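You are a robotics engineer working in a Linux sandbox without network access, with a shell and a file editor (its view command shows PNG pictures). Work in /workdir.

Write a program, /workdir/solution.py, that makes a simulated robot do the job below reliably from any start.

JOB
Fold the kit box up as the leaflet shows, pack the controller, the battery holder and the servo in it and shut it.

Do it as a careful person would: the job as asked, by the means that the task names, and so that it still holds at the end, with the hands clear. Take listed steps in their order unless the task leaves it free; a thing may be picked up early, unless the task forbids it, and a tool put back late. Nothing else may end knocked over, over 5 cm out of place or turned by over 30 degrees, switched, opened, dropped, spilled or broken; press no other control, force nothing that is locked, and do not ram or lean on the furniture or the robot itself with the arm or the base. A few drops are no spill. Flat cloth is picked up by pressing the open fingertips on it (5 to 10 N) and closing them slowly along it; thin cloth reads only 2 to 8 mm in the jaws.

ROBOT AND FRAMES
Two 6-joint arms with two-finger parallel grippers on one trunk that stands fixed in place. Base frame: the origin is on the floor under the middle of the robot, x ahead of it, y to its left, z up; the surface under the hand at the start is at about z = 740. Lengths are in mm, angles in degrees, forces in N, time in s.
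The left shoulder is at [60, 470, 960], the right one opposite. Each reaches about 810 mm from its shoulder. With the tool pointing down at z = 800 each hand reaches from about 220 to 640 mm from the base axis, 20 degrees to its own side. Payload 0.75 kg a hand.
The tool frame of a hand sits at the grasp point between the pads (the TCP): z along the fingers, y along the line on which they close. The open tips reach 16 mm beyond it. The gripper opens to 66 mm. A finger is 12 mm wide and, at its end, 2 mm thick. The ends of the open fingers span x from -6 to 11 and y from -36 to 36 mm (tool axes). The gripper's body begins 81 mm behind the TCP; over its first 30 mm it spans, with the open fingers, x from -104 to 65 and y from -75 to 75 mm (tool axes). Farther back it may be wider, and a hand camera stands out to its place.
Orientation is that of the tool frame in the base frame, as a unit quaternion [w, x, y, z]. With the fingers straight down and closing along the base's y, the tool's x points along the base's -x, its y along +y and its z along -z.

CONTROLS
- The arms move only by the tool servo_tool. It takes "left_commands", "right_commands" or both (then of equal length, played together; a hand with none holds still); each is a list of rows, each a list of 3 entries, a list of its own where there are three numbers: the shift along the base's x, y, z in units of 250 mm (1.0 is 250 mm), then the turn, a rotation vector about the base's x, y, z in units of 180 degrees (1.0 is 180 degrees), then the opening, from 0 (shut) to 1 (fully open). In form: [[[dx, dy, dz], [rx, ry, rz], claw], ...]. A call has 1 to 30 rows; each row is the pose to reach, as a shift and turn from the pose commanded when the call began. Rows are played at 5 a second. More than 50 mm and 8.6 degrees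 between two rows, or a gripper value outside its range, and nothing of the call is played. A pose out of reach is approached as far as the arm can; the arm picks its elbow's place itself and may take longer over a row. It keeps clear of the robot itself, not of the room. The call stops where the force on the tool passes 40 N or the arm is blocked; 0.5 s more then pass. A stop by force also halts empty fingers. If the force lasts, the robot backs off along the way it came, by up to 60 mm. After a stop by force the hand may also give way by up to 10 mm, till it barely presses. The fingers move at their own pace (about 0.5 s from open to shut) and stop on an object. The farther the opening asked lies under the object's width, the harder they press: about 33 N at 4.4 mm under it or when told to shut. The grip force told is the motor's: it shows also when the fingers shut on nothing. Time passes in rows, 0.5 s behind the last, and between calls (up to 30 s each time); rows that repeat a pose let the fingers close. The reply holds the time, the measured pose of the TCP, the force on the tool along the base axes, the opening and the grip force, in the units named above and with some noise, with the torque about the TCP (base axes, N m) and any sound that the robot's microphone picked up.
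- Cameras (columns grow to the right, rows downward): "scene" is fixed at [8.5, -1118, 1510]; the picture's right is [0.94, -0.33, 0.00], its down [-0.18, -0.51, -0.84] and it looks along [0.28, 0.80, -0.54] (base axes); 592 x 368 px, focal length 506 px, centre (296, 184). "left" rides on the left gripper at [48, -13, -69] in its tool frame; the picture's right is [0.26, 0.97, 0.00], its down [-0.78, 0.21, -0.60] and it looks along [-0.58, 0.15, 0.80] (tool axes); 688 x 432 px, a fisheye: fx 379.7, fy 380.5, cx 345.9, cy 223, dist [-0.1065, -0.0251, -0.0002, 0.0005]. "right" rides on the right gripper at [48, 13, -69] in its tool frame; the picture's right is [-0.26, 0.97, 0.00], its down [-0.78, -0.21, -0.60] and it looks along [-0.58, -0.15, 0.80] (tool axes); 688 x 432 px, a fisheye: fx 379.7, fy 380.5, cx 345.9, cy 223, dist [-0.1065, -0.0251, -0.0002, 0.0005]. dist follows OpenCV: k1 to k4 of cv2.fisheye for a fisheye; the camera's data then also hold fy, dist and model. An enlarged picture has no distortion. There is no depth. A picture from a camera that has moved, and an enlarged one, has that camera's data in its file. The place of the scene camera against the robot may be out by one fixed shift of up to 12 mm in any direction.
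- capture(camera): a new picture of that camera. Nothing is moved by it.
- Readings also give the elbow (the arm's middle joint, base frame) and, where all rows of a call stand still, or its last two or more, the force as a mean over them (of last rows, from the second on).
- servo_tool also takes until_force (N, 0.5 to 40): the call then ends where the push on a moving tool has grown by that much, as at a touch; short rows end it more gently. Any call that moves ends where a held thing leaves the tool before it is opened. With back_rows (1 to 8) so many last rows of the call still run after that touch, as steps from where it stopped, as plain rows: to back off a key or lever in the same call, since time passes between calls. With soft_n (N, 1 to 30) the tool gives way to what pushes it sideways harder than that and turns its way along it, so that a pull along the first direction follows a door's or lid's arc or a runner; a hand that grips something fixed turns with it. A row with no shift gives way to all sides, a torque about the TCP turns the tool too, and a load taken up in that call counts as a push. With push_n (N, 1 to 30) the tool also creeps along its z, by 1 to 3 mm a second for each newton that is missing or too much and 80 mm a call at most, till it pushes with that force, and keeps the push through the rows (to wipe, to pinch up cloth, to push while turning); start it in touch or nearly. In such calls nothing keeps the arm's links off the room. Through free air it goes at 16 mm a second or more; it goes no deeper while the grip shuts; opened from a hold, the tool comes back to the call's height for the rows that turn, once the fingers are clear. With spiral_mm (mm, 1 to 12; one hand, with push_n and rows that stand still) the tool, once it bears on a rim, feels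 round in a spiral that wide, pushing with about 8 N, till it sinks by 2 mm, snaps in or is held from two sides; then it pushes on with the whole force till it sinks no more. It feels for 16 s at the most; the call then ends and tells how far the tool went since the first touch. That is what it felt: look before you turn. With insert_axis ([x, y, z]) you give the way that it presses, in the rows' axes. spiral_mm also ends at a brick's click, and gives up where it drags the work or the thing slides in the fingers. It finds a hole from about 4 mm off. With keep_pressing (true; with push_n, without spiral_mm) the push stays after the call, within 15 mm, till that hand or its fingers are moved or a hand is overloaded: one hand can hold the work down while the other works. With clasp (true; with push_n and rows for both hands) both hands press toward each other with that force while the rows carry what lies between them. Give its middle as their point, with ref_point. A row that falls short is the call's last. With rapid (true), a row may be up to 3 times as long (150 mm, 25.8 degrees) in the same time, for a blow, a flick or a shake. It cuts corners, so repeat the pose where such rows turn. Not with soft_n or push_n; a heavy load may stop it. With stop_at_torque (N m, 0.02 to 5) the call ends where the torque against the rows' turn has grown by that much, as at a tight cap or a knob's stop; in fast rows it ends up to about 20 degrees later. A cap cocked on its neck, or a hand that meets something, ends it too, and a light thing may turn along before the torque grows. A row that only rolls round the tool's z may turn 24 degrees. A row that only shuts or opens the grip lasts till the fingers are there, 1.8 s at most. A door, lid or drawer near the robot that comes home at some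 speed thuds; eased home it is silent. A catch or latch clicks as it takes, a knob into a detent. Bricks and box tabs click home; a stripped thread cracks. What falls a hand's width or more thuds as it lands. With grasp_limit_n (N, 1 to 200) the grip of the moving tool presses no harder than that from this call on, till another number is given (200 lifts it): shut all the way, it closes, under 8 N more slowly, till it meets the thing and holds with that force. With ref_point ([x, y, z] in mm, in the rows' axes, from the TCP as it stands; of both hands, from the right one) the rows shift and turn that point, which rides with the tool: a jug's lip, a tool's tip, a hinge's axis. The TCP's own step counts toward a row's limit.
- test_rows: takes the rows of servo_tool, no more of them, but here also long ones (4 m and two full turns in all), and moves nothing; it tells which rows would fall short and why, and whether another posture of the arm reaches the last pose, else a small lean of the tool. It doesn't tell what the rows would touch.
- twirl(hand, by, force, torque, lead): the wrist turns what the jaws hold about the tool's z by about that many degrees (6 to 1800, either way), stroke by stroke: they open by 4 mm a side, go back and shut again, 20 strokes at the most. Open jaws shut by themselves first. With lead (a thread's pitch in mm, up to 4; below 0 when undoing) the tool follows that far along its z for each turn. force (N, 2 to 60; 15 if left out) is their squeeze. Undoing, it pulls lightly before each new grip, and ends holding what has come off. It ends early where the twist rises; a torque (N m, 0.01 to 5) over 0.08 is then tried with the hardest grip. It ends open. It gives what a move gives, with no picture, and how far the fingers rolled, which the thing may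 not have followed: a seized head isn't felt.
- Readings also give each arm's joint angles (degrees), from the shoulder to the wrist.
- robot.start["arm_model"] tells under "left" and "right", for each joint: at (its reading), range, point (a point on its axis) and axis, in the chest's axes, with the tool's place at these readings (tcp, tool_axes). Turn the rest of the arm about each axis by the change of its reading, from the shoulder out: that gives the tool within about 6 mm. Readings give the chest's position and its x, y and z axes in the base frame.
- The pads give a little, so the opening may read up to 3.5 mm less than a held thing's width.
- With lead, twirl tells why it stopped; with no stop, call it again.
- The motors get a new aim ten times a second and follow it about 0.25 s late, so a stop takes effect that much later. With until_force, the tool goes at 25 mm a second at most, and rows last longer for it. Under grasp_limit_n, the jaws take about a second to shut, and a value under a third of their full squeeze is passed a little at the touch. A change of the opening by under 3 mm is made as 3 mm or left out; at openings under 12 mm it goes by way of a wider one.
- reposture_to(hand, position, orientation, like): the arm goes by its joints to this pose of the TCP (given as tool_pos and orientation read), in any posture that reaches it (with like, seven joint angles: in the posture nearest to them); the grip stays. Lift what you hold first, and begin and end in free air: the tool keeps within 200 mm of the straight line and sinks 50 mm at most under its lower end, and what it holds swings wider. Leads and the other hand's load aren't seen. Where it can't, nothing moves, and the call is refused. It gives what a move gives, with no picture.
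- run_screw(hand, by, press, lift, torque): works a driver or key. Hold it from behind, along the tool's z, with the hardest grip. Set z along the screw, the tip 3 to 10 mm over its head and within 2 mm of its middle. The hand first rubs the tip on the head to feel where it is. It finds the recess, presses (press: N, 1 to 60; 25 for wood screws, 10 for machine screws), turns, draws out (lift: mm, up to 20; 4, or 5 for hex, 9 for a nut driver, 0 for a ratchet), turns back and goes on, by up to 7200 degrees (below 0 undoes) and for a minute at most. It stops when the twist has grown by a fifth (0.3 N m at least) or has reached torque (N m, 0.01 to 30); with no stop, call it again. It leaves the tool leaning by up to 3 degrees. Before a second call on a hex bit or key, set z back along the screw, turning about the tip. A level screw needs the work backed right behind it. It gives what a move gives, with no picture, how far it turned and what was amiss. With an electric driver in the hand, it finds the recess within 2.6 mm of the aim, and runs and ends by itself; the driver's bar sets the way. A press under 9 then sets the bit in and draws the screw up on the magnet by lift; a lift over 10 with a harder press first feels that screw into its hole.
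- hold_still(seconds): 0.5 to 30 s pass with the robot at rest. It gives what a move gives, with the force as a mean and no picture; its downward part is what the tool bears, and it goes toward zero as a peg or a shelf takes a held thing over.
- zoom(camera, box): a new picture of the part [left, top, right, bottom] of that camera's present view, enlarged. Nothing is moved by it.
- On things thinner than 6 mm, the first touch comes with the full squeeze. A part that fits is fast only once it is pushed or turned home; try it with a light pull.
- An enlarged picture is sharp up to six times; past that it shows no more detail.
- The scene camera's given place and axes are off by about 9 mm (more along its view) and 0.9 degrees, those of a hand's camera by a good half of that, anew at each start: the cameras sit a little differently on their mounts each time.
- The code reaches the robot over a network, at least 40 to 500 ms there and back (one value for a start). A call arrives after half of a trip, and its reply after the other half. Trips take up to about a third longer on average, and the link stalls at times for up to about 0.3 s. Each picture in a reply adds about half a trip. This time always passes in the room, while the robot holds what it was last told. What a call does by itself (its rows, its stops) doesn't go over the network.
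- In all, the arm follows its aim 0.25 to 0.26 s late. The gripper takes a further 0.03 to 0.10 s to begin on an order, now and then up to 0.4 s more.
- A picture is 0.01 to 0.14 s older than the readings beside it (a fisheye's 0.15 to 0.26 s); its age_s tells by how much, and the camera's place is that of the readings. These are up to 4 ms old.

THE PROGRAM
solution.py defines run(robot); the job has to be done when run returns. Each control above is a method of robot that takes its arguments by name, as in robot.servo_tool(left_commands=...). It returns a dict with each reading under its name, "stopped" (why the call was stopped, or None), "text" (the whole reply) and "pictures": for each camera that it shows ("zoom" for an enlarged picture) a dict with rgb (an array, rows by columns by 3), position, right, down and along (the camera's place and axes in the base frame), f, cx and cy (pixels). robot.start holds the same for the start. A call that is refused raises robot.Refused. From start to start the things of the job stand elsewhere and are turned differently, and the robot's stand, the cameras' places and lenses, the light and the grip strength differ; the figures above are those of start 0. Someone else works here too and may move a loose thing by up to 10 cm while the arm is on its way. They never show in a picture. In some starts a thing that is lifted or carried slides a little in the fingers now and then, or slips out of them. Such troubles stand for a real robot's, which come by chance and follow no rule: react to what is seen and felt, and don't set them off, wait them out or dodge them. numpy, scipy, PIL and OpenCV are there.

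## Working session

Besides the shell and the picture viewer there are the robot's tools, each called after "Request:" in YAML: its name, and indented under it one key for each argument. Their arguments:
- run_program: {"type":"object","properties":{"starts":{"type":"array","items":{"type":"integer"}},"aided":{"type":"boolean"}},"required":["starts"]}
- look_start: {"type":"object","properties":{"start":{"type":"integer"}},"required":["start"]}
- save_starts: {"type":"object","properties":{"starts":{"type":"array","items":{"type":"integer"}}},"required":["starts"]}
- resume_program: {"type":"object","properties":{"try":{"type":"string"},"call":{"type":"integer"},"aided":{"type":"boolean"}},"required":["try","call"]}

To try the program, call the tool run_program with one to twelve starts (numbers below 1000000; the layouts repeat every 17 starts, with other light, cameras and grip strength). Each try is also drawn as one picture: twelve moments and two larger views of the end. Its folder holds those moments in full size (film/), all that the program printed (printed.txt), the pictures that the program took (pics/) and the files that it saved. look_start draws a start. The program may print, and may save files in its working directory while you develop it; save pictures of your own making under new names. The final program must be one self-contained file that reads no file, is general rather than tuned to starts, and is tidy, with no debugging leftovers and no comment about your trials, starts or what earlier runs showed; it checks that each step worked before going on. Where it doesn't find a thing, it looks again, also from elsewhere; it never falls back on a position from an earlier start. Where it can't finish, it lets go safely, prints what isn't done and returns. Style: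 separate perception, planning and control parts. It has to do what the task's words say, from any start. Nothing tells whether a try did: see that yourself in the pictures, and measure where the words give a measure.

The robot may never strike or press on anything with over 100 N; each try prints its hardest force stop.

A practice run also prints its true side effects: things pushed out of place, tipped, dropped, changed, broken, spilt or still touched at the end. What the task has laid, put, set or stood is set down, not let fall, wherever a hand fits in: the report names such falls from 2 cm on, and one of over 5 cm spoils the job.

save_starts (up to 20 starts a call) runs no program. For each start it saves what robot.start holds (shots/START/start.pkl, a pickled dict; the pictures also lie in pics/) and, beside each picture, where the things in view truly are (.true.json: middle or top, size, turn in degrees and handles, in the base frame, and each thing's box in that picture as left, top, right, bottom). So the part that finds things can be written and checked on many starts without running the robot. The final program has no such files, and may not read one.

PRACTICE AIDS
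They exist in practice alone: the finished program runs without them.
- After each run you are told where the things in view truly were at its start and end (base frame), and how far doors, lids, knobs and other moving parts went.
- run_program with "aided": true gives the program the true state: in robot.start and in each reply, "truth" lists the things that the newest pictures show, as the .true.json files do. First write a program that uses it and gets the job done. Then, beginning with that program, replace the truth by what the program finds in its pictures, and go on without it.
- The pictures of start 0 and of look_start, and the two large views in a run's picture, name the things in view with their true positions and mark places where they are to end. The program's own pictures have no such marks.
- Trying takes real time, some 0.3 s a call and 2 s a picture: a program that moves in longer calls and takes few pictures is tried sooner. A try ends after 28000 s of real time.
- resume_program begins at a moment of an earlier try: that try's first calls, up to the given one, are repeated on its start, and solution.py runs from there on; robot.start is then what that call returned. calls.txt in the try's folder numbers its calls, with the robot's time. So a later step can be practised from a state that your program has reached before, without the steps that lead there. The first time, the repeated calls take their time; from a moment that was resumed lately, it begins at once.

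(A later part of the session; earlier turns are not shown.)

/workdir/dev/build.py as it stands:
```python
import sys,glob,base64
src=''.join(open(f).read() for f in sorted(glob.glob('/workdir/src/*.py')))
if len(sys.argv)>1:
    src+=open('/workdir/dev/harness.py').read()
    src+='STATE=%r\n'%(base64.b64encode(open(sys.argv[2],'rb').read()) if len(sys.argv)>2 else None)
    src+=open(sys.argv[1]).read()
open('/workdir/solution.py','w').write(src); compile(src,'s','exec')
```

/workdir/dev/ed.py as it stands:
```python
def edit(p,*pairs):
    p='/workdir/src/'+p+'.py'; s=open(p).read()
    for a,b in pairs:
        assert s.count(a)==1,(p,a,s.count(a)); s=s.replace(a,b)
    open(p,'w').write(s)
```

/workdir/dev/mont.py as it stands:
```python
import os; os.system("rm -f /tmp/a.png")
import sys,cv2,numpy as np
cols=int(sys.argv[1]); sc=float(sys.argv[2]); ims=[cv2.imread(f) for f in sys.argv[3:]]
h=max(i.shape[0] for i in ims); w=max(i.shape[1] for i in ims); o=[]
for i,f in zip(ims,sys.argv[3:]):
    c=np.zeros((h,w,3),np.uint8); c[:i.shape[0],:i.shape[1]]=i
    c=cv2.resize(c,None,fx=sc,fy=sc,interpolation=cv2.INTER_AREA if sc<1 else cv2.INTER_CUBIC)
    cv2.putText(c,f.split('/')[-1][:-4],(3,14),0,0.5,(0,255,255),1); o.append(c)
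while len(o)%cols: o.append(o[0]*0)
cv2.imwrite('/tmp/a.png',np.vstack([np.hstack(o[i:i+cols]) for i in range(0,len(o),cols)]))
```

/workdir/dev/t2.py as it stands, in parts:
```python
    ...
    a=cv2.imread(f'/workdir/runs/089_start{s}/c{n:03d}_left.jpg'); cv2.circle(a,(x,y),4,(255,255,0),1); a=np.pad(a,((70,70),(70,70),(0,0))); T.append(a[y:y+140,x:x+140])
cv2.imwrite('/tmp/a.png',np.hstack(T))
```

Request:
run_program:
  starts: [1000,1001,1002,1003,1004,1005,1006,1007,1008,1009]
  aided: false

```text
start 1000: the program ran to its end; ended at 534 s after 210 calls; force stops 0; side effects: none; picture: runs/095_start1000/film.png
truly, at the start (base frame, mm): kit box middle [388.0, -5.0, 741.0], turned 162.0 degrees; controller middle [630.0, 164.0, 750.0], turned 20.0 degrees; kit box inside top [388.0, -6.0, 743.0], turned 162.0 degrees; battery holder middle [433.0, 233.0, 750.0], turned -120.0 degrees; servo middle [321.0, 323.0, 750.0], turned 115.0 degrees; kit box right side middle [277.0, 31.0, 741.0], turned to 0.0 degrees (shut 90.0, open 0.0); kit box back wall middle [354.0, -112.0, 741.0], turned to -0.0 degrees (shut 90.0, open 0.0); kit box right back ear middle [243.0, -76.0, 741.0], turned to 0.0 degrees (shut 90.0, open 0.0); kit box front wall middle [422.0, 102.0, 741.0], turned to -0.0 degrees (shut 90.0, open 0.0); kit box left side middle [500.0, -40.0, 741.0], turned to 0.0 degrees (shut 90.0, open 0.0); kit box right front ear middle [311.0, 138.0, 741.0], turned to -0.0 degrees (shut 90.0, open 0.0); kit box wall top middle [431.0, 130.0, 741.0], turned to -0.0 degrees (shut 90.0, open 0.0); kit box left back ear middle [466.0, -147.0, 741.0], turned to 0.0 degrees (shut 90.0, open 0.0); kit box inner wall middle [440.0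, 157.0, 741.0], turned to -0.0 degrees (shut 90.0, open 0.0); kit box left front ear middle [534.0, 67.0, 741.0], turned to -0.0 degrees (shut 90.0, open 0.0); kit box lid middle [321.0, -214.0, 741.0], turned to 0.0 degrees (shut 90.0, open 0.0)
truly, at the end (base frame, mm): kit box wall top middle [392.0, 52.0, 793.0], turned to 88.3 degrees (shut 90.0, open 0.0); kit box lid flap middle [391.0, 44.0, 769.0], turned to 86.7 degrees (shut 90.0, open 0.0); kit box inner wall middle [391.0, 49.0, 768.0], turned to 90.9 degrees (shut 90.0, open 0.0); kit box front wall middle [392.0, 56.0, 767.0], turned to 89.4 degrees (shut 90.0, open 0.0); kit box lid middle [379.0, -37.0, 791.0], turned to 93.1 degrees (shut 90.0, open 0.0); kit box right side middle [289.0, -18.0, 767.0], turned to 89.4 degrees (shut 90.0, open 0.0); kit box left side middle [470.0, -43.0, 767.0], turned to 91.2 degrees (shut 90.0, open 0.0); kit box back wall middle [368.0, -117.0, 767.0], turned to 87.6 degrees (shut 90.0, open 0.0); leaflet middle [700.0, -183.0, 873.0], turned -81.0 degrees
truly, parts that move: kit box right side turns from 90 (shut) to 0 (open) degrees: 0 at the start, 0 to 148.7 on the way, 89.4 at the end; kit box back wall turns from 90 (shut) to 0 (open) degrees: -0 at the start, -0.6 to 87.6 on the way, 87.6 at the end; kit box right back ear turns from 90 (shut) to 0 (open) degrees: 0 at the start, -35.8 to 155.4 on the way, 90.3 at the end; kit box front wall turns from 90 (shut) to 0 (open) degrees: -0 at the start, -0.1 to 90.5 on the way, 89.4 at the end; kit box left side turns from 90 (shut) to 0 (open) degrees: 0 at the start, 0 to 158.4 on the way, 91.2 at the end; kit box right front ear turns from 90 (shut) to 0 (open) degrees: -0 at the start, -35.9 to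 147.1 on the way, 89.6 at the end; kit box wall top turns from 90 (shut) to 0 (open) degrees: -0 at the start, -0 to 97.7 on the way, 88.3 at the end; kit box left back ear turns from 90 (shut) to 0 (open) degrees: 0 at the start, -66.9 to 156.5 on the way, 91 at the end
Could not raise the other side: it lies flat again.
The box is folded, packed and shut.

start 1001: the program ran to its end; ended at 518 s after 210 calls; force stops 0; side effects: none; picture: runs/095_start1001/film.png
truly, at the start (base frame, mm): kit box middle [326.0, -215.0, 741.0], turned -152.0 degrees; controller middle [482.0, 69.0, 750.0], turned -122.0 degrees; kit box inside top [327.0, -217.0, 743.0], turned -152.0 degrees; battery holder middle [319.0, 242.0, 750.0], turned -173.0 degrees; servo middle [372.0, 62.0, 750.0], turned -17.0 degrees; kit box left front ear middle [376.0, -61.0, 741.0], turned to -0.0 degrees (shut 90.0, open 0.0); kit box left side middle [429.0, -160.0, 741.0], turned to 0.0 degrees (shut 90.0, open 0.0); kit box inner wall middle [246.0, -66.0, 741.0], turned to -0.0 degrees (shut 90.0, open 0.0); kit box wall top middle [259.0, -91.0, 741.0], turned to -0.0 degrees (shut 90.0, open 0.0); kit box front wall middle [273.0, -116.0, 741.0], turned to -0.0 degrees (shut 90.0, open 0.0); kit box back wall middle [379.0, -314.0, 741.0], turned to -0.0 degrees (shut 90.0, open 0.0); kit box left back ear middle [482.0, -259.0, 741.0], turned to 0.0 degrees (shut 90.0, open 0.0); kit box right side middle [223.0, -271.0, 741.0], turned to 0.0 degrees (shut 90.0, open 0.0); kit box right front ear middle [170.0, -171.0, 741.0], turned to -0.0 degrees (shut 90.0, open 0.0); kit box right back ear middle [275.0, -369.0, 741.0], turned to 0.0 degrees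 (shut 90.0, open 0.0); kit box lid middle [429.0, -409.0, 741.0], turned to 0.0 degrees (shut 90.0, open 0.0)
truly, at the end (base frame, mm): kit box wall top middle [382.0, 55.0, 793.0], turned to 85.6 degrees (shut 90.0, open 0.0); kit box lid flap middle [381.0, 47.0, 768.0], turned to 86.1 degrees (shut 90.0, open 0.0); kit box inner wall middle [382.0, 51.0, 768.0], turned to 93.6 degrees (shut 90.0, open 0.0); kit box front wall middle [382.0, 58.0, 767.0], turned to 89.5 degrees (shut 90.0, open 0.0); kit box lid middle [372.0, -35.0, 791.0], turned to 93.7 degrees (shut 90.0, open 0.0); kit box right lid wing middle [286.0, -22.0, 771.0], turned to 92.6 degrees (shut 90.0, open 0.0); kit box right side middle [281.0, -17.0, 767.0], turned to 89.8 degrees (shut 90.0, open 0.0); kit box left side middle [463.0, -39.0, 767.0], turned to 91.3 degrees (shut 90.0, open 0.0); kit box back wall middle [362.0, -115.0, 767.0], turned to 87.7 degrees (shut 90.0, open 0.0); leaflet middle [685.0, -209.0, 873.0], turned -79.0 degrees
truly, parts that move: kit box left front ear turns from 90 (shut) to 0 (open) degrees: -0 at the start, -69 to 148.1 on the way, 89.6 at the end; kit box left side turns from 90 (shut) to 0 (open) degrees: 0 at the start, 0 to 158.1 on the way, 91.3 at the end; kit box inner wall turns from 90 (shut) to 0 (open) degrees: -0 at the start, -0 to 103.7 on the way, 93.6 at the end; kit box wall top turns from 90 (shut) to 0 (open) degrees: -0 at the start, -0 to 96.9 on the way, 85.6 at the end; kit box front wall turns from 90 (shut) to 0 (open) degrees: -0 at the start, -0.1 to 90.5 on the way, 89.5 at the end; kit box back wall turns from 90 (shut) to 0 (open) degrees: -0 at the start, -0.6 to 87.7 on the way, 87.7 at the end; kit box left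 back ear turns from 90 (shut) to 0 (open) degrees: 0 at the start, -65.7 to 157.2 on the way, 91.4 at the end; kit box right side turns from 90 (shut) to 0 (open) degrees: 0 at the start, -0.1 to 150.9 on the way, 89.8 at the end
The box is folded, packed and shut.

start 1002: the program ran to its end; ended at 494 s after 205 calls; force stops 0; side effects: none; picture: runs/095_start1002/film.png
truly, at the start (base frame, mm): kit box middle [343.0, -264.0, 741.0], turned 162.0 degrees; controller middle [502.0, -17.0, 750.0], turned -128.0 degrees; kit box inside top [342.0, -265.0, 743.0], turned 162.0 degrees; battery holder middle [334.0, 173.0, 750.0], turned 164.0 degrees; servo middle [388.0, 7.0, 750.0], turned -43.0 degrees; kit box front wall middle [377.0, -157.0, 741.0], turned to -0.0 degrees (shut 90.0, open 0.0); kit box wall top middle [386.0, -129.0, 741.0], turned to -0.0 degrees (shut 90.0, open 0.0); kit box right side middle [231.0, -228.0, 741.0], turned to 0.0 degrees (shut 90.0, open 0.0); kit box left side middle [455.0, -299.0, 741.0], turned to 0.0 degrees (shut 90.0, open 0.0); kit box inner wall middle [394.0, -102.0, 741.0], turned to -0.0 degrees (shut 90.0, open 0.0); kit box right front ear middle [265.0, -121.0, 741.0], turned to -0.0 degrees (shut 90.0, open 0.0); kit box left front ear middle [488.0, -192.0, 741.0], turned to -0.0 degrees (shut 90.0, open 0.0); kit box back wall middle [309.0, -371.0, 741.0], turned to -0.0 degrees (shut 90.0, open 0.0); kit box right back ear middle [197.0, -335.0, 741.0], turned to 0.0 degrees (shut 90.0, open 0.0); kit box left back ear middle [420.0, -406.0, 741.0], turned to 0.0 degrees (shut 90.0, open 0.0); kit box lid middle [276.0, -473.0, 741.0], turned to 0.0 degrees (shut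 90.0, open 0.0)
truly, at the end (base frame, mm): kit box wall top middle [389.0, 57.0, 793.0], turned to 88.9 degrees (shut 90.0, open 0.0); kit box lid flap middle [388.0, 49.0, 770.0], turned to 86.9 degrees (shut 90.0, open 0.0); kit box inner wall middle [389.0, 53.0, 768.0], turned to 90.3 degrees (shut 90.0, open 0.0); kit box front wall middle [389.0, 61.0, 767.0], turned to 89.4 degrees (shut 90.0, open 0.0); kit box lid middle [378.0, -33.0, 792.0], turned to 92.9 degrees (shut 90.0, open 0.0); kit box right lid wing middle [293.0, -19.0, 772.0], turned to 92.4 degrees (shut 90.0, open 0.0); kit box right side middle [288.0, -15.0, 767.0], turned to 89.8 degrees (shut 90.0, open 0.0); kit box left side middle [469.0, -36.0, 767.0], turned to 91.3 degrees (shut 90.0, open 0.0); kit box back wall middle [369.0, -113.0, 767.0], turned to 87.6 degrees (shut 90.0, open 0.0); leaflet middle [702.0, -397.0, 873.0], turned -103.0 degrees
truly, parts that move: kit box front wall turns from 90 (shut) to 0 (open) degrees: -0 at the start, -0.1 to 90.5 on the way, 89.4 at the end; kit box wall top turns from 90 (shut) to 0 (open) degrees: -0 at the start, -0 to 97.5 on the way, 88.9 at the end; kit box right side turns from 90 (shut) to 0 (open) degrees: 0 at the start, -0.2 to 151.4 on the way, 89.8 at the end; kit box left side turns from 90 (shut) to 0 (open) degrees: 0 at the start, 0 to 158.2 on the way, 91.3 at the end; kit box inner wall turns from 90 (shut) to 0 (open) degrees: -0 at the start, -0 to 101 on the way, 90.3 at the end; kit box right front ear turns from 90 (shut) to 0 (open) degrees: -0 at the start, -46.9 to 92.5 on the way, 89.6 at the end; kit box left front ear turns from 90 (shut) to 0 (open) degrees: -0 at the start, -69.7 to 151.6 on the way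, 89.6 at the end; kit box back wall turns from 90 (shut) to 0 (open) degrees: -0 at the start, -0.4 to 87.6 on the way, 87.6 at the end
The box is folded, packed and shut.

start 1003: the program ran to its end; ended at 497 s after 205 calls; force stops 0; side effects: none; picture: runs/095_start1003/film.png
truly, at the start (base frame, mm): kit box middle [347.0, -101.0, 741.0], turned -146.0 degrees; controller middle [559.0, 183.0, 750.0], turned -108.0 degrees; kit box inside top [348.0, -102.0, 743.0], turned -146.0 degrees; battery holder middle [430.0, 149.0, 750.0], turned 51.0 degrees; servo middle [293.0, 199.0, 750.0], turned 78.0 degrees; kit box front wall middle [283.0, -8.0, 741.0], turned to -0.0 degrees (shut 90.0, open 0.0); kit box left side middle [443.0, -35.0, 741.0], turned to 0.0 degrees (shut 90.0, open 0.0); kit box wall top middle [267.0, 16.0, 741.0], turned to -0.0 degrees (shut 90.0, open 0.0); kit box right side middle [250.0, -167.0, 741.0], turned to 0.0 degrees (shut 90.0, open 0.0); kit box left front ear middle [379.0, 58.0, 741.0], turned to -0.0 degrees (shut 90.0, open 0.0); kit box back wall middle [410.0, -193.0, 741.0], turned to -0.0 degrees (shut 90.0, open 0.0); kit box inner wall middle [251.0, 39.0, 741.0], turned to -0.0 degrees (shut 90.0, open 0.0); kit box right front ear middle [187.0, -74.0, 741.0], turned to -0.0 degrees (shut 90.0, open 0.0); kit box left back ear middle [506.0, -127.0, 741.0], turned to 0.0 degrees (shut 90.0, open 0.0); kit box right back ear middle [313.0, -259.0, 741.0], turned to 0.0 degrees (shut 90.0, open 0.0); kit box lid middle [471.0, -282.0, 741.0], turned to 0.0 degrees (shut 90.0, open 0.0)
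truly, at the end (base frame, mm): kit box wall top middle [380.0, 59.0, 793.0], turned to 87.5 degrees (shut 90.0, open 0.0); kit box lid flap middle [379.0, 50.0, 768.0], turned to 86.1 degrees (shut 90.0, open 0.0); kit box inner wall middle [380.0, 55.0, 768.0], turned to 91.7 degrees (shut 90.0, open 0.0); kit box front wall middle [381.0, 62.0, 767.0], turned to 89.4 degrees (shut 90.0, open 0.0); kit box lid middle [370.0, -31.0, 791.0], turned to 93.6 degrees (shut 90.0, open 0.0); kit box right lid wing middle [285.0, -19.0, 771.0], turned to 92.6 degrees (shut 90.0, open 0.0); kit box right side middle [280.0, -14.0, 767.0], turned to 89.7 degrees (shut 90.0, open 0.0); kit box left side middle [461.0, -35.0, 767.0], turned to 91.2 degrees (shut 90.0, open 0.0); kit box back wall middle [361.0, -111.0, 767.0], turned to 87.6 degrees (shut 90.0, open 0.0); leaflet middle [735.0, -118.0, 873.0], turned -81.0 degrees
truly, parts that move: kit box front wall turns from 90 (shut) to 0 (open) degrees: -0 at the start, -0.1 to 90.5 on the way, 89.4 at the end; kit box left side turns from 90 (shut) to 0 (open) degrees: 0 at the start, 0 to 158.5 on the way, 91.2 at the end; kit box wall top turns from 90 (shut) to 0 (open) degrees: -0 at the start, -0 to 97.2 on the way, 87.5 at the end; kit box right side turns from 90 (shut) to 0 (open) degrees: 0 at the start, -0.1 to 150.8 on the way, 89.7 at the end; kit box left front ear turns from 90 (shut) to 0 (open) degrees: -0 at the start, -70.4 to 152 on the way, 89.6 at the end; kit box back wall turns from 90 (shut) to 0 (open) degrees: -0 at the start, -0.8 to 87.6 on the way, 87.6 at the end; kit box inner wall turns from 90 (shut) to 0 (open) degrees: -0 at the start, -0 to 102.8 on the way, 91.7 at the end; kit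 box right front ear turns from 90 (shut) to 0 (open) degrees: -0 at the start, -44.3 to 144 on the way, 89.6 at the end
The box is folded, packed and shut.

start 1004: the program ran to its end; ended at 442 s after 193 calls; force stops 0; side effects: none; picture: runs/095_start1004/film.png
truly, at the start (base frame, mm): kit box middle [337.0, -179.0, 741.0], turned 155.0 degrees; controller middle [532.0, 182.0, 750.0], turned 60.0 degrees; kit box inside top [336.0, -181.0, 743.0], turned 155.0 degrees; battery holder middle [333.0, 274.0, 750.0], turned -169.0 degrees; servo middle [388.0, 103.0, 750.0], turned 131.0 degrees; kit box front wall middle [385.0, -78.0, 741.0], turned to -0.0 degrees (shut 90.0, open 0.0); kit box right side middle [231.0, -129.0, 741.0], turned to 0.0 degrees (shut 90.0, open 0.0); kit box wall top middle [397.0, -51.0, 741.0], turned to -0.0 degrees (shut 90.0, open 0.0); kit box right front ear middle [279.0, -27.0, 741.0], turned to -0.0 degrees (shut 90.0, open 0.0); kit box back wall middle [289.0, -281.0, 741.0], turned to -0.0 degrees (shut 90.0, open 0.0); kit box inner wall middle [409.0, -26.0, 741.0], turned to -0.0 degrees (shut 90.0, open 0.0); kit box left side middle [443.0, -229.0, 741.0], turned to 0.0 degrees (shut 90.0, open 0.0); kit box right back ear middle [183.0, -230.0, 741.0], turned to 0.0 degrees (shut 90.0, open 0.0); kit box left front ear middle [490.0, -127.0, 741.0], turned to -0.0 degrees (shut 90.0, open 0.0); kit box left back ear middle [395.0, -330.0, 741.0], turned to 0.0 degrees (shut 90.0, open 0.0); kit box lid middle [243.0, -377.0, 741.0], turned to -0.0 degrees (shut 90.0, open 0.0)
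truly, at the end (base frame, mm): kit box wall top middle [392.0, 51.0, 792.0], turned to 90.5 degrees (shut 90.0, open 0.0); kit box lid flap middle [391.0, 43.0, 774.0], turned to 87.9 degrees (shut 90.0, open 0.0); kit box front wall middle [392.0, 54.0, 767.0], turned to 89.4 degrees (shut 90.0, open 0.0); kit box lid middle [381.0, -39.0, 794.0], turned to 91.7 degrees (shut 90.0, open 0.0); kit box right lid wing middle [296.0, -25.0, 774.0], turned to 92.5 degrees (shut 90.0, open 0.0); kit box right side middle [290.0, -21.0, 767.0], turned to 89.4 degrees (shut 90.0, open 0.0); kit box left side middle [472.0, -43.0, 767.0], turned to 91.3 degrees (shut 90.0, open 0.0); kit box back wall middle [371.0, -119.0, 767.0], turned to 87.5 degrees (shut 90.0, open 0.0); leaflet middle [680.0, -261.0, 873.0], turned -90.0 degrees
truly, parts that move: kit box front wall turns from 90 (shut) to 0 (open) degrees: -0 at the start, -0 to 90.5 on the way, 89.4 at the end; kit box right side turns from 90 (shut) to 0 (open) degrees: 0 at the start, -0.1 to 150 on the way, 89.4 at the end; kit box wall top turns from 90 (shut) to 0 (open) degrees: -0 at the start, -0 to 97.7 on the way, 90.5 at the end; kit box right front ear turns from 90 (shut) to 0 (open) degrees: -0 at the start, -41.2 to 149.8 on the way, 89.6 at the end; kit box back wall turns from 90 (shut) to 0 (open) degrees: -0 at the start, -0.7 to 87.5 on the way, 87.5 at the end; kit box inner wall turns from 90 (shut) to 0 (open) degrees: -0 at the start, -0 to 99.9 on the way, 88.7 at the end; kit box left side turns from 90 (shut) to 0 (open) degrees: 0 at the start, -0.1 to 158.8 on the way, 91.3 at the end; kit box right back ear turns from 90 (shut) to 0 (open) degrees: 0 at the start, -41.2 to 154.8 on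 the way, 89.6 at the end
The box is folded, packed and shut.

start 1005: the program ran to its end; ended at 416 s after 178 calls; force stops 0; side effects: none; picture: runs/095_start1005/film.png
truly, at the start (base frame, mm): kit box middle [347.0, 2.0, 741.0], turned 149.0 degrees; controller middle [461.0, 247.0, 750.0], turned -81.0 degrees; kit box inside top [346.0, 1.0, 743.0], turned 149.0 degrees; battery holder middle [335.0, 374.0, 750.0], turned 77.0 degrees; servo middle [294.0, 249.0, 750.0], turned -82.0 degrees; kit box right side middle [247.0, 63.0, 741.0], turned to 0.0 degrees (shut 90.0, open 0.0); kit box right back ear middle [189.0, -32.0, 741.0], turned to 0.0 degrees (shut 90.0, open 0.0); kit box back wall middle [288.0, -94.0, 741.0], turned to -0.0 degrees (shut 90.0, open 0.0); kit box right front ear middle [306.0, 159.0, 741.0], turned to -0.0 degrees (shut 90.0, open 0.0); kit box front wall middle [405.0, 98.0, 741.0], turned to -0.0 degrees (shut 90.0, open 0.0); kit box wall top middle [420.0, 123.0, 741.0], turned to -0.0 degrees (shut 90.0, open 0.0); kit box left side middle [447.0, -59.0, 741.0], turned to 0.0 degrees (shut 90.0, open 0.0); kit box inner wall middle [435.0, 147.0, 741.0], turned to -0.0 degrees (shut 90.0, open 0.0); kit box left back ear middle [388.0, -154.0, 741.0], turned to 0.0 degrees (shut 90.0, open 0.0); kit box right lid wing middle [139.0, -132.0, 741.0], turned to 0.0 degrees (shut 90.0, open 0.0); kit box lid middle [232.0, -185.0, 741.0], turned to 0.0 degrees (shut 90.0, open 0.0)
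truly, at the end (base frame, mm): kit box wall top middle [391.0, 48.0, 793.0], turned to 88.7 degrees (shut 90.0, open 0.0); kit box lid flap middle [390.0, 40.0, 776.0], turned to 88.4 degrees (shut 90.0, open 0.0); kit box front wall middle [391.0, 51.0, 767.0], turned to 89.4 degrees (shut 90.0, open 0.0); kit box lid middle [377.0, -42.0, 795.0], turned to 91.1 degrees (shut 90.0, open 0.0); kit box right lid wing middle [293.0, -25.0, 775.0], turned to 92.2 degrees (shut 90.0, open 0.0); kit box right side middle [288.0, -21.0, 767.0], turned to 89.8 degrees (shut 90.0, open 0.0); kit box left lid wing middle [463.0, -51.0, 775.0], turned to 92.2 degrees (shut 90.0, open 0.0); kit box left side middle [468.0, -48.0, 767.0], turned to 91.3 degrees (shut 90.0, open 0.0); kit box back wall middle [366.0, -121.0, 767.0], turned to 87.4 degrees (shut 90.0, open 0.0); leaflet middle [685.0, -46.0, 873.0], turned -86.0 degrees
truly, parts that move: kit box right side turns from 90 (shut) to 0 (open) degrees: 0 at the start, 0 to 151.6 on the way, 89.8 at the end; kit box right back ear turns from 90 (shut) to 0 (open) degrees: 0 at the start, -47.4 to 153.1 on the way, 88.7 at the end; kit box back wall turns from 90 (shut) to 0 (open) degrees: -0 at the start, -0.3 to 87.4 on the way, 87.4 at the end; kit box right front ear turns from 90 (shut) to 0 (open) degrees: -0 at the start, -47.4 to 148.5 on the way, 89.6 at the end; kit box front wall turns from 90 (shut) to 0 (open) degrees: -0 at the start, -0 to 90.5 on the way, 89.4 at the end; kit box wall top turns from 90 (shut) to 0 (open) degrees: -0 at the start, -0 to 98.5 on the way, 88.7 at the end; kit box left side turns from 90 (shut) to 0 (open) degrees: 0 at the start, -0.1 to 158.5 on the way, 91.3 at the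 end; kit box inner wall turns from 90 (shut) to 0 (open) degrees: -0 at the start, -0 to 102.8 on the way, 90.5 at the end
The box is folded, packed and shut.

start 1006: the program ran to its end; ended at 510 s after 194 calls; force stops 0; side effects: none; picture: runs/095_start1006/film.png
truly, at the start (base frame, mm): kit box middle [393.0, -185.0, 741.0], turned 153.0 degrees; controller middle [292.0, 254.0, 750.0], turned -154.0 degrees; kit box inside top [392.0, -186.0, 743.0], turned 153.0 degrees; battery holder middle [555.0, 142.0, 750.0], turned 69.0 degrees; servo middle [345.0, 71.0, 750.0], turned 154.0 degrees; kit box right side middle [288.0, -132.0, 741.0], turned to 0.0 degrees (shut 90.0, open 0.0); kit box right front ear middle [338.0, -32.0, 741.0], turned to -0.0 degrees (shut 90.0, open 0.0); kit box front wall middle [443.0, -84.0, 741.0], turned to -0.0 degrees (shut 90.0, open 0.0); kit box wall top middle [456.0, -58.0, 741.0], turned to -0.0 degrees (shut 90.0, open 0.0); kit box inner wall middle [468.0, -33.0, 741.0], turned to -0.0 degrees (shut 90.0, open 0.0); kit box right back ear middle [238.0, -232.0, 741.0], turned to 0.0 degrees (shut 90.0, open 0.0); kit box back wall middle [342.0, -285.0, 741.0], turned to -0.0 degrees (shut 90.0, open 0.0); kit box left front ear middle [547.0, -136.0, 741.0], turned to -0.0 degrees (shut 90.0, open 0.0); kit box left side middle [497.0, -237.0, 741.0], turned to 0.0 degrees (shut 90.0, open 0.0); kit box left back ear middle [447.0, -337.0, 741.0], turned to 0.0 degrees (shut 90.0, open 0.0); kit box right lid wing middle [197.0, -336.0, 741.0], turned to 0.0 degrees (shut 90.0, open 0.0)
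truly, at the end (base frame, mm): kit box wall top middle [386.0, 44.0, 793.0], turned to 87.1 degrees (shut 90.0, open 0.0); kit box lid flap middle [385.0, 35.0, 772.0], turned to 87.3 degrees (shut 90.0, open 0.0); kit box inner wall middle [385.0, 40.0, 768.0], turned to 92.1 degrees (shut 90.0, open 0.0); kit box front wall middle [386.0, 47.0, 767.0], turned to 89.4 degrees (shut 90.0, open 0.0); kit box lid middle [372.0, -46.0, 793.0], turned to 92.3 degrees (shut 90.0, open 0.0); kit box right lid wing middle [287.0, -30.0, 773.0], turned to 92.6 degrees (shut 90.0, open 0.0); kit box right side middle [283.0, -25.0, 767.0], turned to 89.5 degrees (shut 90.0, open 0.0); kit box left lid wing middle [458.0, -56.0, 773.0], turned to 92.8 degrees (shut 90.0, open 0.0); kit box left side middle [464.0, -53.0, 767.0], turned to 90.1 degrees (shut 90.0, open 0.0); kit box back wall middle [360.0, -126.0, 767.0], turned to 87.5 degrees (shut 90.0, open 0.0); leaflet middle [718.0, -147.0, 873.0], turned -101.0 degrees
truly, parts that move: kit box right side turns from 90 (shut) to 0 (open) degrees: 0 at the start, 0 to 150.6 on the way, 89.5 at the end; kit box right front ear turns from 90 (shut) to 0 (open) degrees: -0 at the start, -43.5 to 148.9 on the way, 89.6 at the end; kit box front wall turns from 90 (shut) to 0 (open) degrees: -0 at the start, -0 to 90.5 on the way, 89.4 at the end; kit box wall top turns from 90 (shut) to 0 (open) degrees: -0 at the start, -0 to 97 on the way, 87.1 at the end; kit box inner wall turns from 90 (shut) to 0 (open) degrees: -0 at the start, -0 to 104.3 on the way, 92.1 at the end; kit box right back ear turns from 90 (shut) to 0 (open) degrees: 0 at the start, -43.5 to 153.8 on the way, 89.7 at the end; kit box back wall turns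 from 90 (shut) to 0 (open) degrees: -0 at the start, -0.5 to 87.5 on the way, 87.5 at the end; kit box left front ear turns from 90 (shut) to 0 (open) degrees: -0 at the start, -64.4 to 147.5 on the way, 89.6 at the end
The box is folded, packed and shut.

start 1007: the program ran to its end; ended at 476 s after 199 calls; force stops 0; side effects: none; picture: runs/095_start1007/film.png
truly, at the start (base frame, mm): kit box middle [364.0, -172.0, 741.0], turned -146.0 degrees; controller middle [549.0, 128.0, 750.0], turned 94.0 degrees; kit box inside top [365.0, -173.0, 743.0], turned -146.0 degrees; battery holder middle [304.0, 231.0, 750.0], turned -88.0 degrees; servo middle [428.0, 54.0, 750.0], turned -2.0 degrees; kit box left front ear middle [398.0, -13.0, 741.0], turned to -0.0 degrees (shut 90.0, open 0.0); kit box inner wall middle [269.0, -31.0, 741.0], turned to -0.0 degrees (shut 90.0, open 0.0); kit box front wall middle [301.0, -79.0, 741.0], turned to -0.0 degrees (shut 90.0, open 0.0); kit box right side middle [267.0, -237.0, 741.0], turned to 0.0 degrees (shut 90.0, open 0.0); kit box wall top middle [285.0, -55.0, 741.0], turned to -0.0 degrees (shut 90.0, open 0.0); kit box right front ear middle [204.0, -144.0, 741.0], turned to -0.0 degrees (shut 90.0, open 0.0); kit box back wall middle [427.0, -265.0, 741.0], turned to -0.0 degrees (shut 90.0, open 0.0); kit box left side middle [461.0, -106.0, 741.0], turned to 0.0 degrees (shut 90.0, open 0.0); kit box right back ear middle [329.0, -330.0, 741.0], turned to 0.0 degrees (shut 90.0, open 0.0); kit box left back ear middle [523.0, -199.0, 741.0], turned to 0.0 degrees (shut 90.0, open 0.0); kit box lid middle [487.0, -353.0, 741.0], turned to 0.0 degrees (shut 90.0, open 0.0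)
truly, at the end (base frame, mm): kit box wall top middle [389.0, 51.0, 793.0], turned to 87.2 degrees (shut 90.0, open 0.0); kit box lid flap middle [388.0, 43.0, 776.0], turned to 88.5 degrees (shut 90.0, open 0.0); kit box inner wall middle [389.0, 47.0, 768.0], turned to 92.0 degrees (shut 90.0, open 0.0); kit box front wall middle [390.0, 54.0, 767.0], turned to 89.4 degrees (shut 90.0, open 0.0); kit box lid middle [378.0, -39.0, 795.0], turned to 91.0 degrees (shut 90.0, open 0.0); kit box right lid wing middle [293.0, -24.0, 775.0], turned to 92.5 degrees (shut 90.0, open 0.0); kit box right side middle [288.0, -20.0, 767.0], turned to 89.6 degrees (shut 90.0, open 0.0); kit box left side middle [469.0, -43.0, 767.0], turned to 91.3 degrees (shut 90.0, open 0.0); kit box back wall middle [368.0, -119.0, 767.0], turned to 87.4 degrees (shut 90.0, open 0.0); leaflet middle [758.0, -208.0, 873.0], turned -88.0 degrees
truly, parts that move: kit box left front ear turns from 90 (shut) to 0 (open) degrees: -0 at the start, -69.8 to 148.9 on the way, 89.6 at the end; kit box inner wall turns from 90 (shut) to 0 (open) degrees: -0 at the start, -0 to 103.1 on the way, 92 at the end; kit box front wall turns from 90 (shut) to 0 (open) degrees: -0 at the start, -0.1 to 90.5 on the way, 89.4 at the end; kit box right side turns from 90 (shut) to 0 (open) degrees: 0 at the start, 0 to 150.1 on the way, 89.6 at the end; kit box wall top turns from 90 (shut) to 0 (open) degrees: -0 at the start, -0 to 96.4 on the way, 87.2 at the end; kit box right front ear turns from 90 (shut) to 0 (open) degrees: -0 at the start, -41.6 to 148.1 on the way, 89.6 at the end; kit box back wall turns from 90 (shut) to 0 (open) degrees: -0 at the start, -0.6 to 87.4 on the way, 87.4 at the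 end; kit box left side turns from 90 (shut) to 0 (open) degrees: 0 at the start, 0 to 158.3 on the way, 91.3 at the end
The box is folded, packed and shut.

start 1008: the program ran to its end; ended at 522 s after 211 calls; force stops 0; side effects: none; picture: runs/095_start1008/film.png
truly, at the start (base frame, mm): kit box middle [400.0, -238.0, 741.0], turned 151.0 degrees; controller middle [506.0, -9.0, 750.0], turned -158.0 degrees; kit box inside top [400.0, -239.0, 743.0], turned 151.0 degrees; battery holder middle [338.0, 175.0, 750.0], turned -144.0 degrees; servo middle [453.0, 95.0, 750.0], turned -124.0 degrees; kit box right side middle [298.0, -181.0, 741.0], turned to 0.0 degrees (shut 90.0, open 0.0); kit box back wall middle [347.0, -336.0, 741.0], turned to -0.0 degrees (shut 90.0, open 0.0); kit box right back ear middle [244.0, -279.0, 741.0], turned to 0.0 degrees (shut 90.0, open 0.0); kit box front wall middle [454.0, -139.0, 741.0], turned to -0.0 degrees (shut 90.0, open 0.0); kit box right front ear middle [352.0, -83.0, 741.0], turned to -0.0 degrees (shut 90.0, open 0.0); kit box left side middle [503.0, -294.0, 741.0], turned to 0.0 degrees (shut 90.0, open 0.0); kit box wall top middle [468.0, -114.0, 741.0], turned to -0.0 degrees (shut 90.0, open 0.0); kit box left back ear middle [449.0, -392.0, 741.0], turned to 0.0 degrees (shut 90.0, open 0.0); kit box inner wall middle [482.0, -89.0, 741.0], turned to -0.0 degrees (shut 90.0, open 0.0); kit box lid middle [295.0, -430.0, 741.0], turned to 0.0 degrees (shut 90.0, open 0.0); kit box right lid wing middle [200.0, -382.0, 741.0], turned to 0.0 degrees (shut 90.0, open 0.0)
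truly, at the end (base frame, mm): kit box wall top middle [388.0, 57.0, 793.0], turned to 86.6 degrees (shut 90.0, open 0.0); kit box lid flap middle [387.0, 48.0, 774.0], turned to 88.0 degrees (shut 90.0, open 0.0); kit box inner wall middle [388.0, 53.0, 768.0], turned to 92.5 degrees (shut 90.0, open 0.0); kit box front wall middle [389.0, 60.0, 767.0], turned to 89.5 degrees (shut 90.0, open 0.0); kit box lid middle [376.0, -33.0, 794.0], turned to 91.6 degrees (shut 90.0, open 0.0); kit box right lid wing middle [291.0, -19.0, 774.0], turned to 92.4 degrees (shut 90.0, open 0.0); kit box right side middle [287.0, -14.0, 767.0], turned to 89.7 degrees (shut 90.0, open 0.0); kit box left side middle [468.0, -38.0, 767.0], turned to 91.3 degrees (shut 90.0, open 0.0); kit box back wall middle [366.0, -113.0, 767.0], turned to 87.5 degrees (shut 90.0, open 0.0); leaflet middle [750.0, -339.0, 873.0], turned -96.0 degrees
truly, parts that move: kit box right side turns from 90 (shut) to 0 (open) degrees: 0 at the start, -0.3 to 150.4 on the way, 89.7 at the end; kit box back wall turns from 90 (shut) to 0 (open) degrees: -0 at the start, -0.8 to 87.5 on the way, 87.5 at the end; kit box right back ear turns from 90 (shut) to 0 (open) degrees: 0 at the start, -42.7 to 156.4 on the way, 91.2 at the end; kit box front wall turns from 90 (shut) to 0 (open) degrees: -0 at the start, -0 to 90.5 on the way, 89.5 at the end; kit box right front ear turns from 90 (shut) to 0 (open) degrees: -0 at the start, -42.7 to 146.8 on the way, 89.6 at the end; kit box left side turns from 90 (shut) to 0 (open) degrees: 0 at the start, 0 to 157.8 on the way, 91.3 at the end; kit box wall top turns from 90 (shut) to 0 (open) degrees: -0 at the start, -0 to 96.2 on the way, 86.6 at the end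; kit box left back ear turns from 90 (shut) to 0 (open) degrees: 0 at the start, -64.9 to 154.6 on the way, 89.9 at the end
The box is folded, packed and shut.

start 1009: the program ran to its end; ended at 554 s after 206 calls; force stops 1, the hardest at 40 N; side effects: none; picture: runs/095_start1009/film.png
truly, at the start (base frame, mm): kit box middle [341.0, -151.0, 741.0], turned 161.0 degrees; controller middle [565.0, 149.0, 750.0], turned 47.0 degrees; kit box inside top [340.0, -153.0, 743.0], turned 161.0 degrees; battery holder middle [375.0, 138.0, 750.0], turned 76.0 degrees; servo middle [282.0, 304.0, 750.0], turned 141.0 degrees; kit box left side middle [451.0, -189.0, 741.0], turned to 0.0 degrees (shut 90.0, open 0.0); kit box back wall middle [304.0, -257.0, 741.0], turned to -0.0 degrees (shut 90.0, open 0.0); kit box left back ear middle [415.0, -295.0, 741.0], turned to 0.0 degrees (shut 90.0, open 0.0); kit box front wall middle [377.0, -45.0, 741.0], turned to -0.0 degrees (shut 90.0, open 0.0); kit box left front ear middle [488.0, -83.0, 741.0], turned to -0.0 degrees (shut 90.0, open 0.0); kit box wall top middle [387.0, -18.0, 741.0], turned to -0.0 degrees (shut 90.0, open 0.0); kit box right side middle [230.0, -113.0, 741.0], turned to 0.0 degrees (shut 90.0, open 0.0); kit box inner wall middle [396.0, 9.0, 741.0], turned to -0.0 degrees (shut 90.0, open 0.0); leaflet middle [651.0, -173.0, 873.0], turned -87.0 degrees; kit box right back ear middle [193.0, -219.0, 741.0], turned to 0.0 degrees (shut 90.0, open 0.0); kit box right front ear middle [267.0, -7.0, 741.0], turned to -0.0 degrees (shut 90.0, open 0.0)
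truly, at the end (base frame, mm): kit box wall top middle [390.0, 56.0, 793.0], turned to 86.2 degrees (shut 90.0, open 0.0); kit box lid flap middle [389.0, 48.0, 771.0], turned to 89.2 degrees (shut 90.0, open 0.0); kit box inner wall middle [390.0, 52.0, 768.0], turned to 93.0 degrees (shut 90.0, open 0.0); kit box front wall middle [390.0, 59.0, 767.0], turned to 89.5 degrees (shut 90.0, open 0.0); kit box lid middle [380.0, -33.0, 792.0], turned to 90.8 degrees (shut 90.0, open 0.0); kit box right lid wing middle [295.0, -19.0, 773.0], turned to 92.8 degrees (shut 90.0, open 0.0); kit box right side middle [289.0, -16.0, 767.0], turned to 89.2 degrees (shut 90.0, open 0.0); kit box left side middle [471.0, -38.0, 767.0], turned to 91.3 degrees (shut 90.0, open 0.0); kit box back wall middle [370.0, -113.0, 767.0], turned to 89.2 degrees (shut 90.0, open 0.0); leaflet middle [652.0, -173.0, 873.0], turned -87.0 degrees
truly, parts that move: kit box left side turns from 90 (shut) to 0 (open) degrees: 0 at the start, 0 to 158.7 on the way, 91.3 at the end; kit box back wall turns from 90 (shut) to 0 (open) degrees: -0 at the start, -0.5 to 89.2 on the way, 89.2 at the end; kit box left back ear turns from 90 (shut) to 0 (open) degrees: 0 at the start, -66.5 to 155.8 on the way, 90.8 at the end; kit box front wall turns from 90 (shut) to 0 (open) degrees: -0 at the start, -0 to 90.5 on the way, 89.5 at the end; kit box left front ear turns from 90 (shut) to 0 (open) degrees: -0 at the start, -71.2 to 148.9 on the way, 89.6 at the end; kit box wall top turns from 90 (shut) to 0 (open) degrees: -0 at the start, -0 to 97 on the way, 86.2 at the end; kit box right side turns from 90 (shut) to 0 (open) degrees: 0 at the start, 0 to 149.3 on the way, 89.2 at the end; kit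 box inner wall turns from 90 (shut) to 0 (open) degrees: -0 at the start, -0 to 103.5 on the way, 93 at the end
Could not get the battery holder out of the way: the left hand has shut on 0 mm, not on 38 mm.
The box is folded, packed and shut.
```

```bash
cd /workdir; cp solution.py /tmp/solution_095.py; cp -r src /tmp/src_095; ls runs/095_start1000 runs/095_start1000/film; ls runs/095_start1000/pics | tail -14 | tr '\n' ' '; tail -32 runs/095_start1000/calls.txt | cut -c1-60 | grep -v servo_tool
```

```text
runs/095_start1000:
calls.txt
film
film.png
pics
printed.txt
solution.py

runs/095_start1000/film:
00_0s.png
01_23s.png
02_50s.png
03_81s.png
04_104s.png
05_134s.png
06_170s.png
07_218s.png
08_282s.png
09_356s.png
10_450s.png
11_534s.png
217_left.json 217_left.png 219_left.json 219_left.png 225_left.json 225_left.png 227_left.json 227_left.png 232_right.json 232_right.png 250_left.json 250_left.png 251_left.json 251_left.png 179 463.4 s capture
181 467.1 s capture
186 480.5 s capture
188 483.2 s capture
193 494.1 s capture
206 527.8 s hold_still
209 533.3 s capture
210 533.8 s capture
```

View /workdir/runs/095_start1009/film.png

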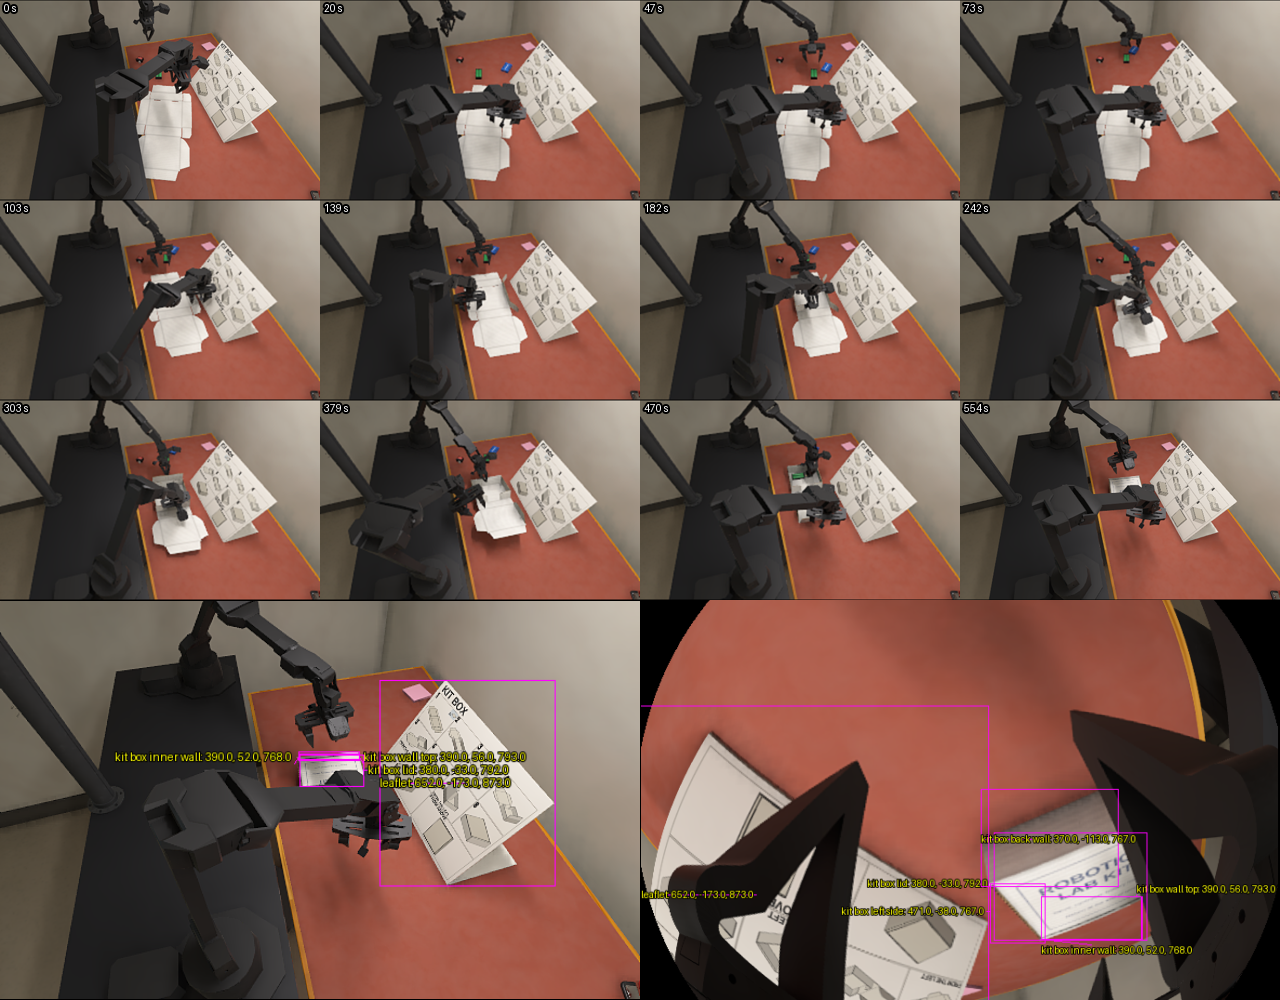

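```bash
cd /workdir; cat > dev/fin.py <<'E'
# fin.py RUNPREFIX: packed tray and shut box of each unaided run
import glob,sys,cv2,numpy as np
T=[]
for d in sorted(glob.glob(f'/workdir/runs/{sys.argv[1]}_*')):
    P=sorted(glob.glob(d+'/pics/*.png'),key=lambda f:int(f.split('/')[-1].split('_')[0]))
    k=max(i for i,f in enumerate(P) if f.endswith('right.png'))
    a=np.vstack([cv2.resize(cv2.imread(f)[:360,110:580],(282,216),interpolation=cv2.INTER_AREA) for f in (P[k-1],P[-1])])
    cv2.putText(a,d.split('start')[-1],(4,16),0,.6,(0,255,255),2); T.append(a)
n=-(-len(T)//2); T+=[T[0]*0]*(2*n-len(T))
cv2.imwrite('/tmp/a.png',np.vstack([np.hstack(T[:n]),np.hstack(T[n:])]))
E
python3 dev/fin.py 095
```

```text
(no output)
```

View /tmp/a.png

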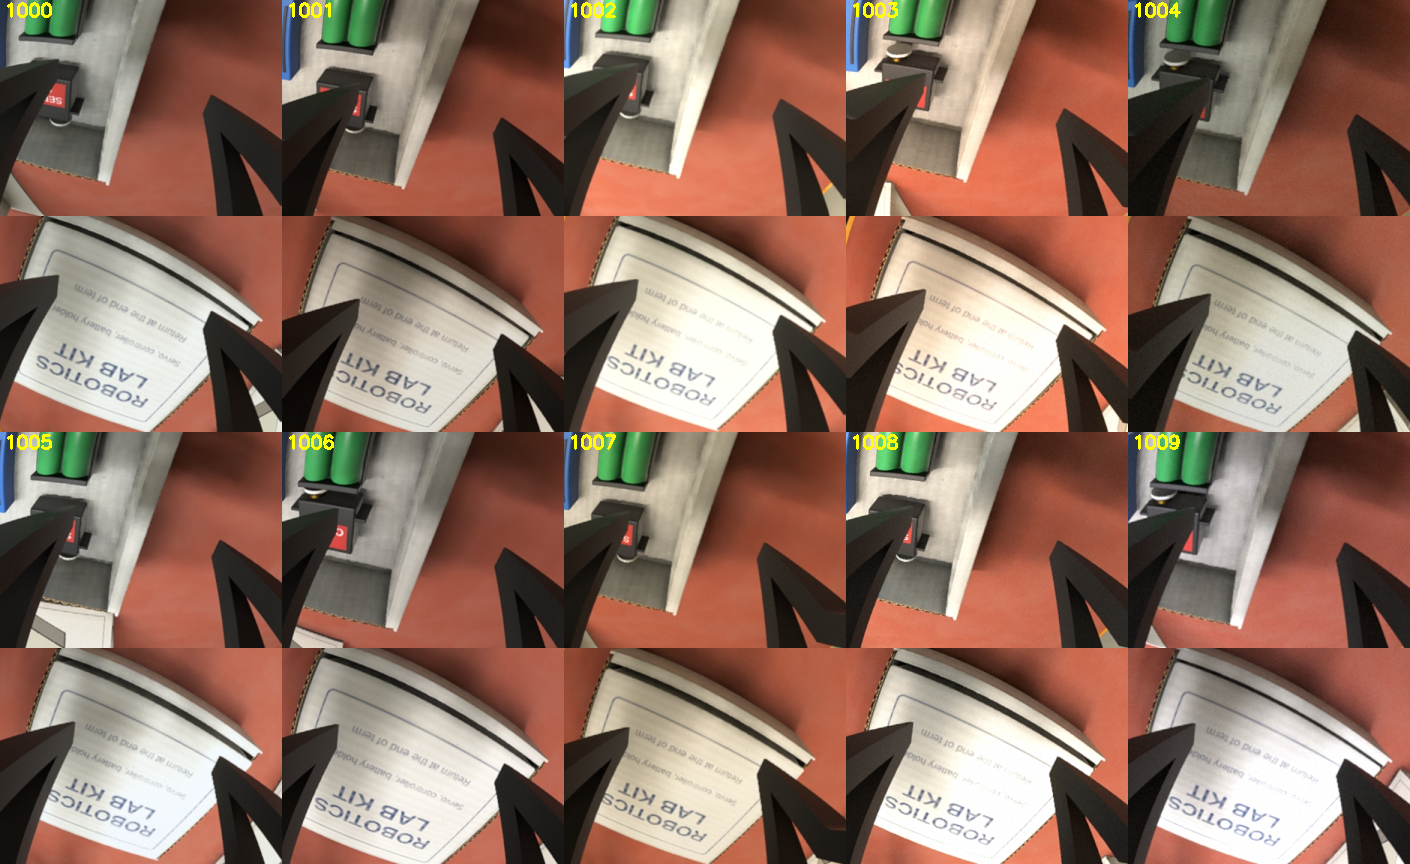

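```bash
cd /workdir; sed -n 11,24p runs/095_start1009/calls.txt | cut -c1-100; grep -i "stop" runs/095_start1009/calls.txt | cut -c1-160 | head; ls runs/095_start1009/pics/*.png | sed -n 9,20p | xargs -n1 basename | tr '\n' ' '; python3 dev/mont.py 4 0.5 $(ls runs/095_start1009/pics/*left.png | sed -n 4,11p); cd dev;  python3 - <<'E'
from ed import edit
edit('d_planning',('''PACKING = {"battery holder": (-33, 27), "servo": (44, 27), "controller": (0, -41)}''','''PACKING = {"controller": (0, -41), "battery holder": (-33, 27), "servo": (44, 27)}'''))
E
```

```text
11 19.3 s servo_tool
12 19.8 s capture
13 23.1 s servo_tool
14 23.6 s capture
15 28.6 s servo_tool
16 30.2 s servo_tool
17 31.8 s servo_tool
18 33.7 s servo_tool
19 36.1 s servo_tool
20 36.6 s capture
21 37.4 s capture
22 39.7 s servo_tool
23 41.7 s servo_tool
24 42.1 s capture
010_left.png 011_right.png 014_left.png 017_left.png 025_left.png 026_right.png 030_left.png 032_left.png 035_left.png 041_left.png 044_left.png 051_left.png 
```

View /tmp/a.png

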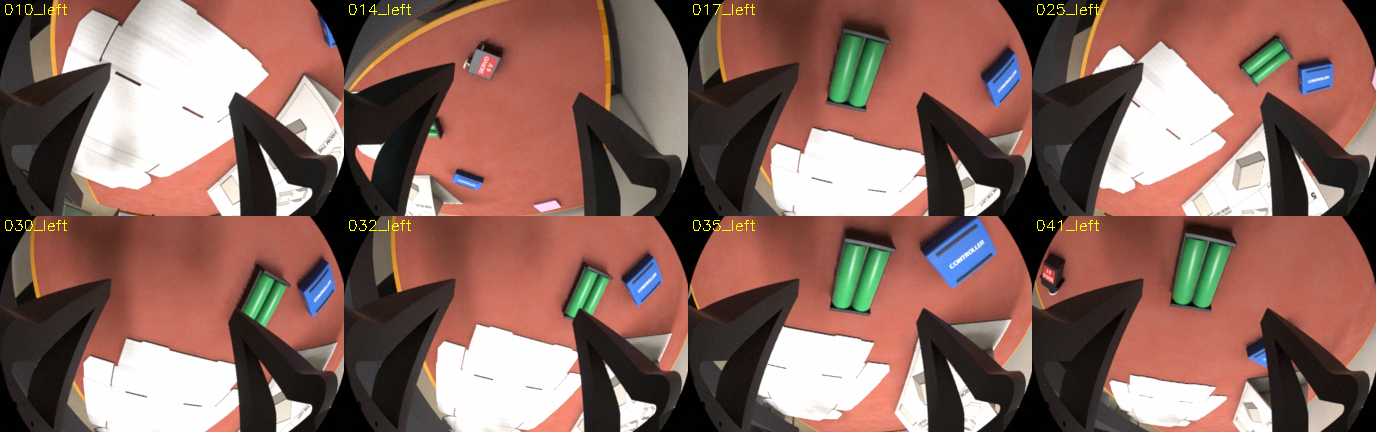

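```bash
cd /workdir; python3 dev/build.py dev/exp.py; cat dev/exp.py
```

```text
def exp(j,r): todo(j,0,retry=True)
```

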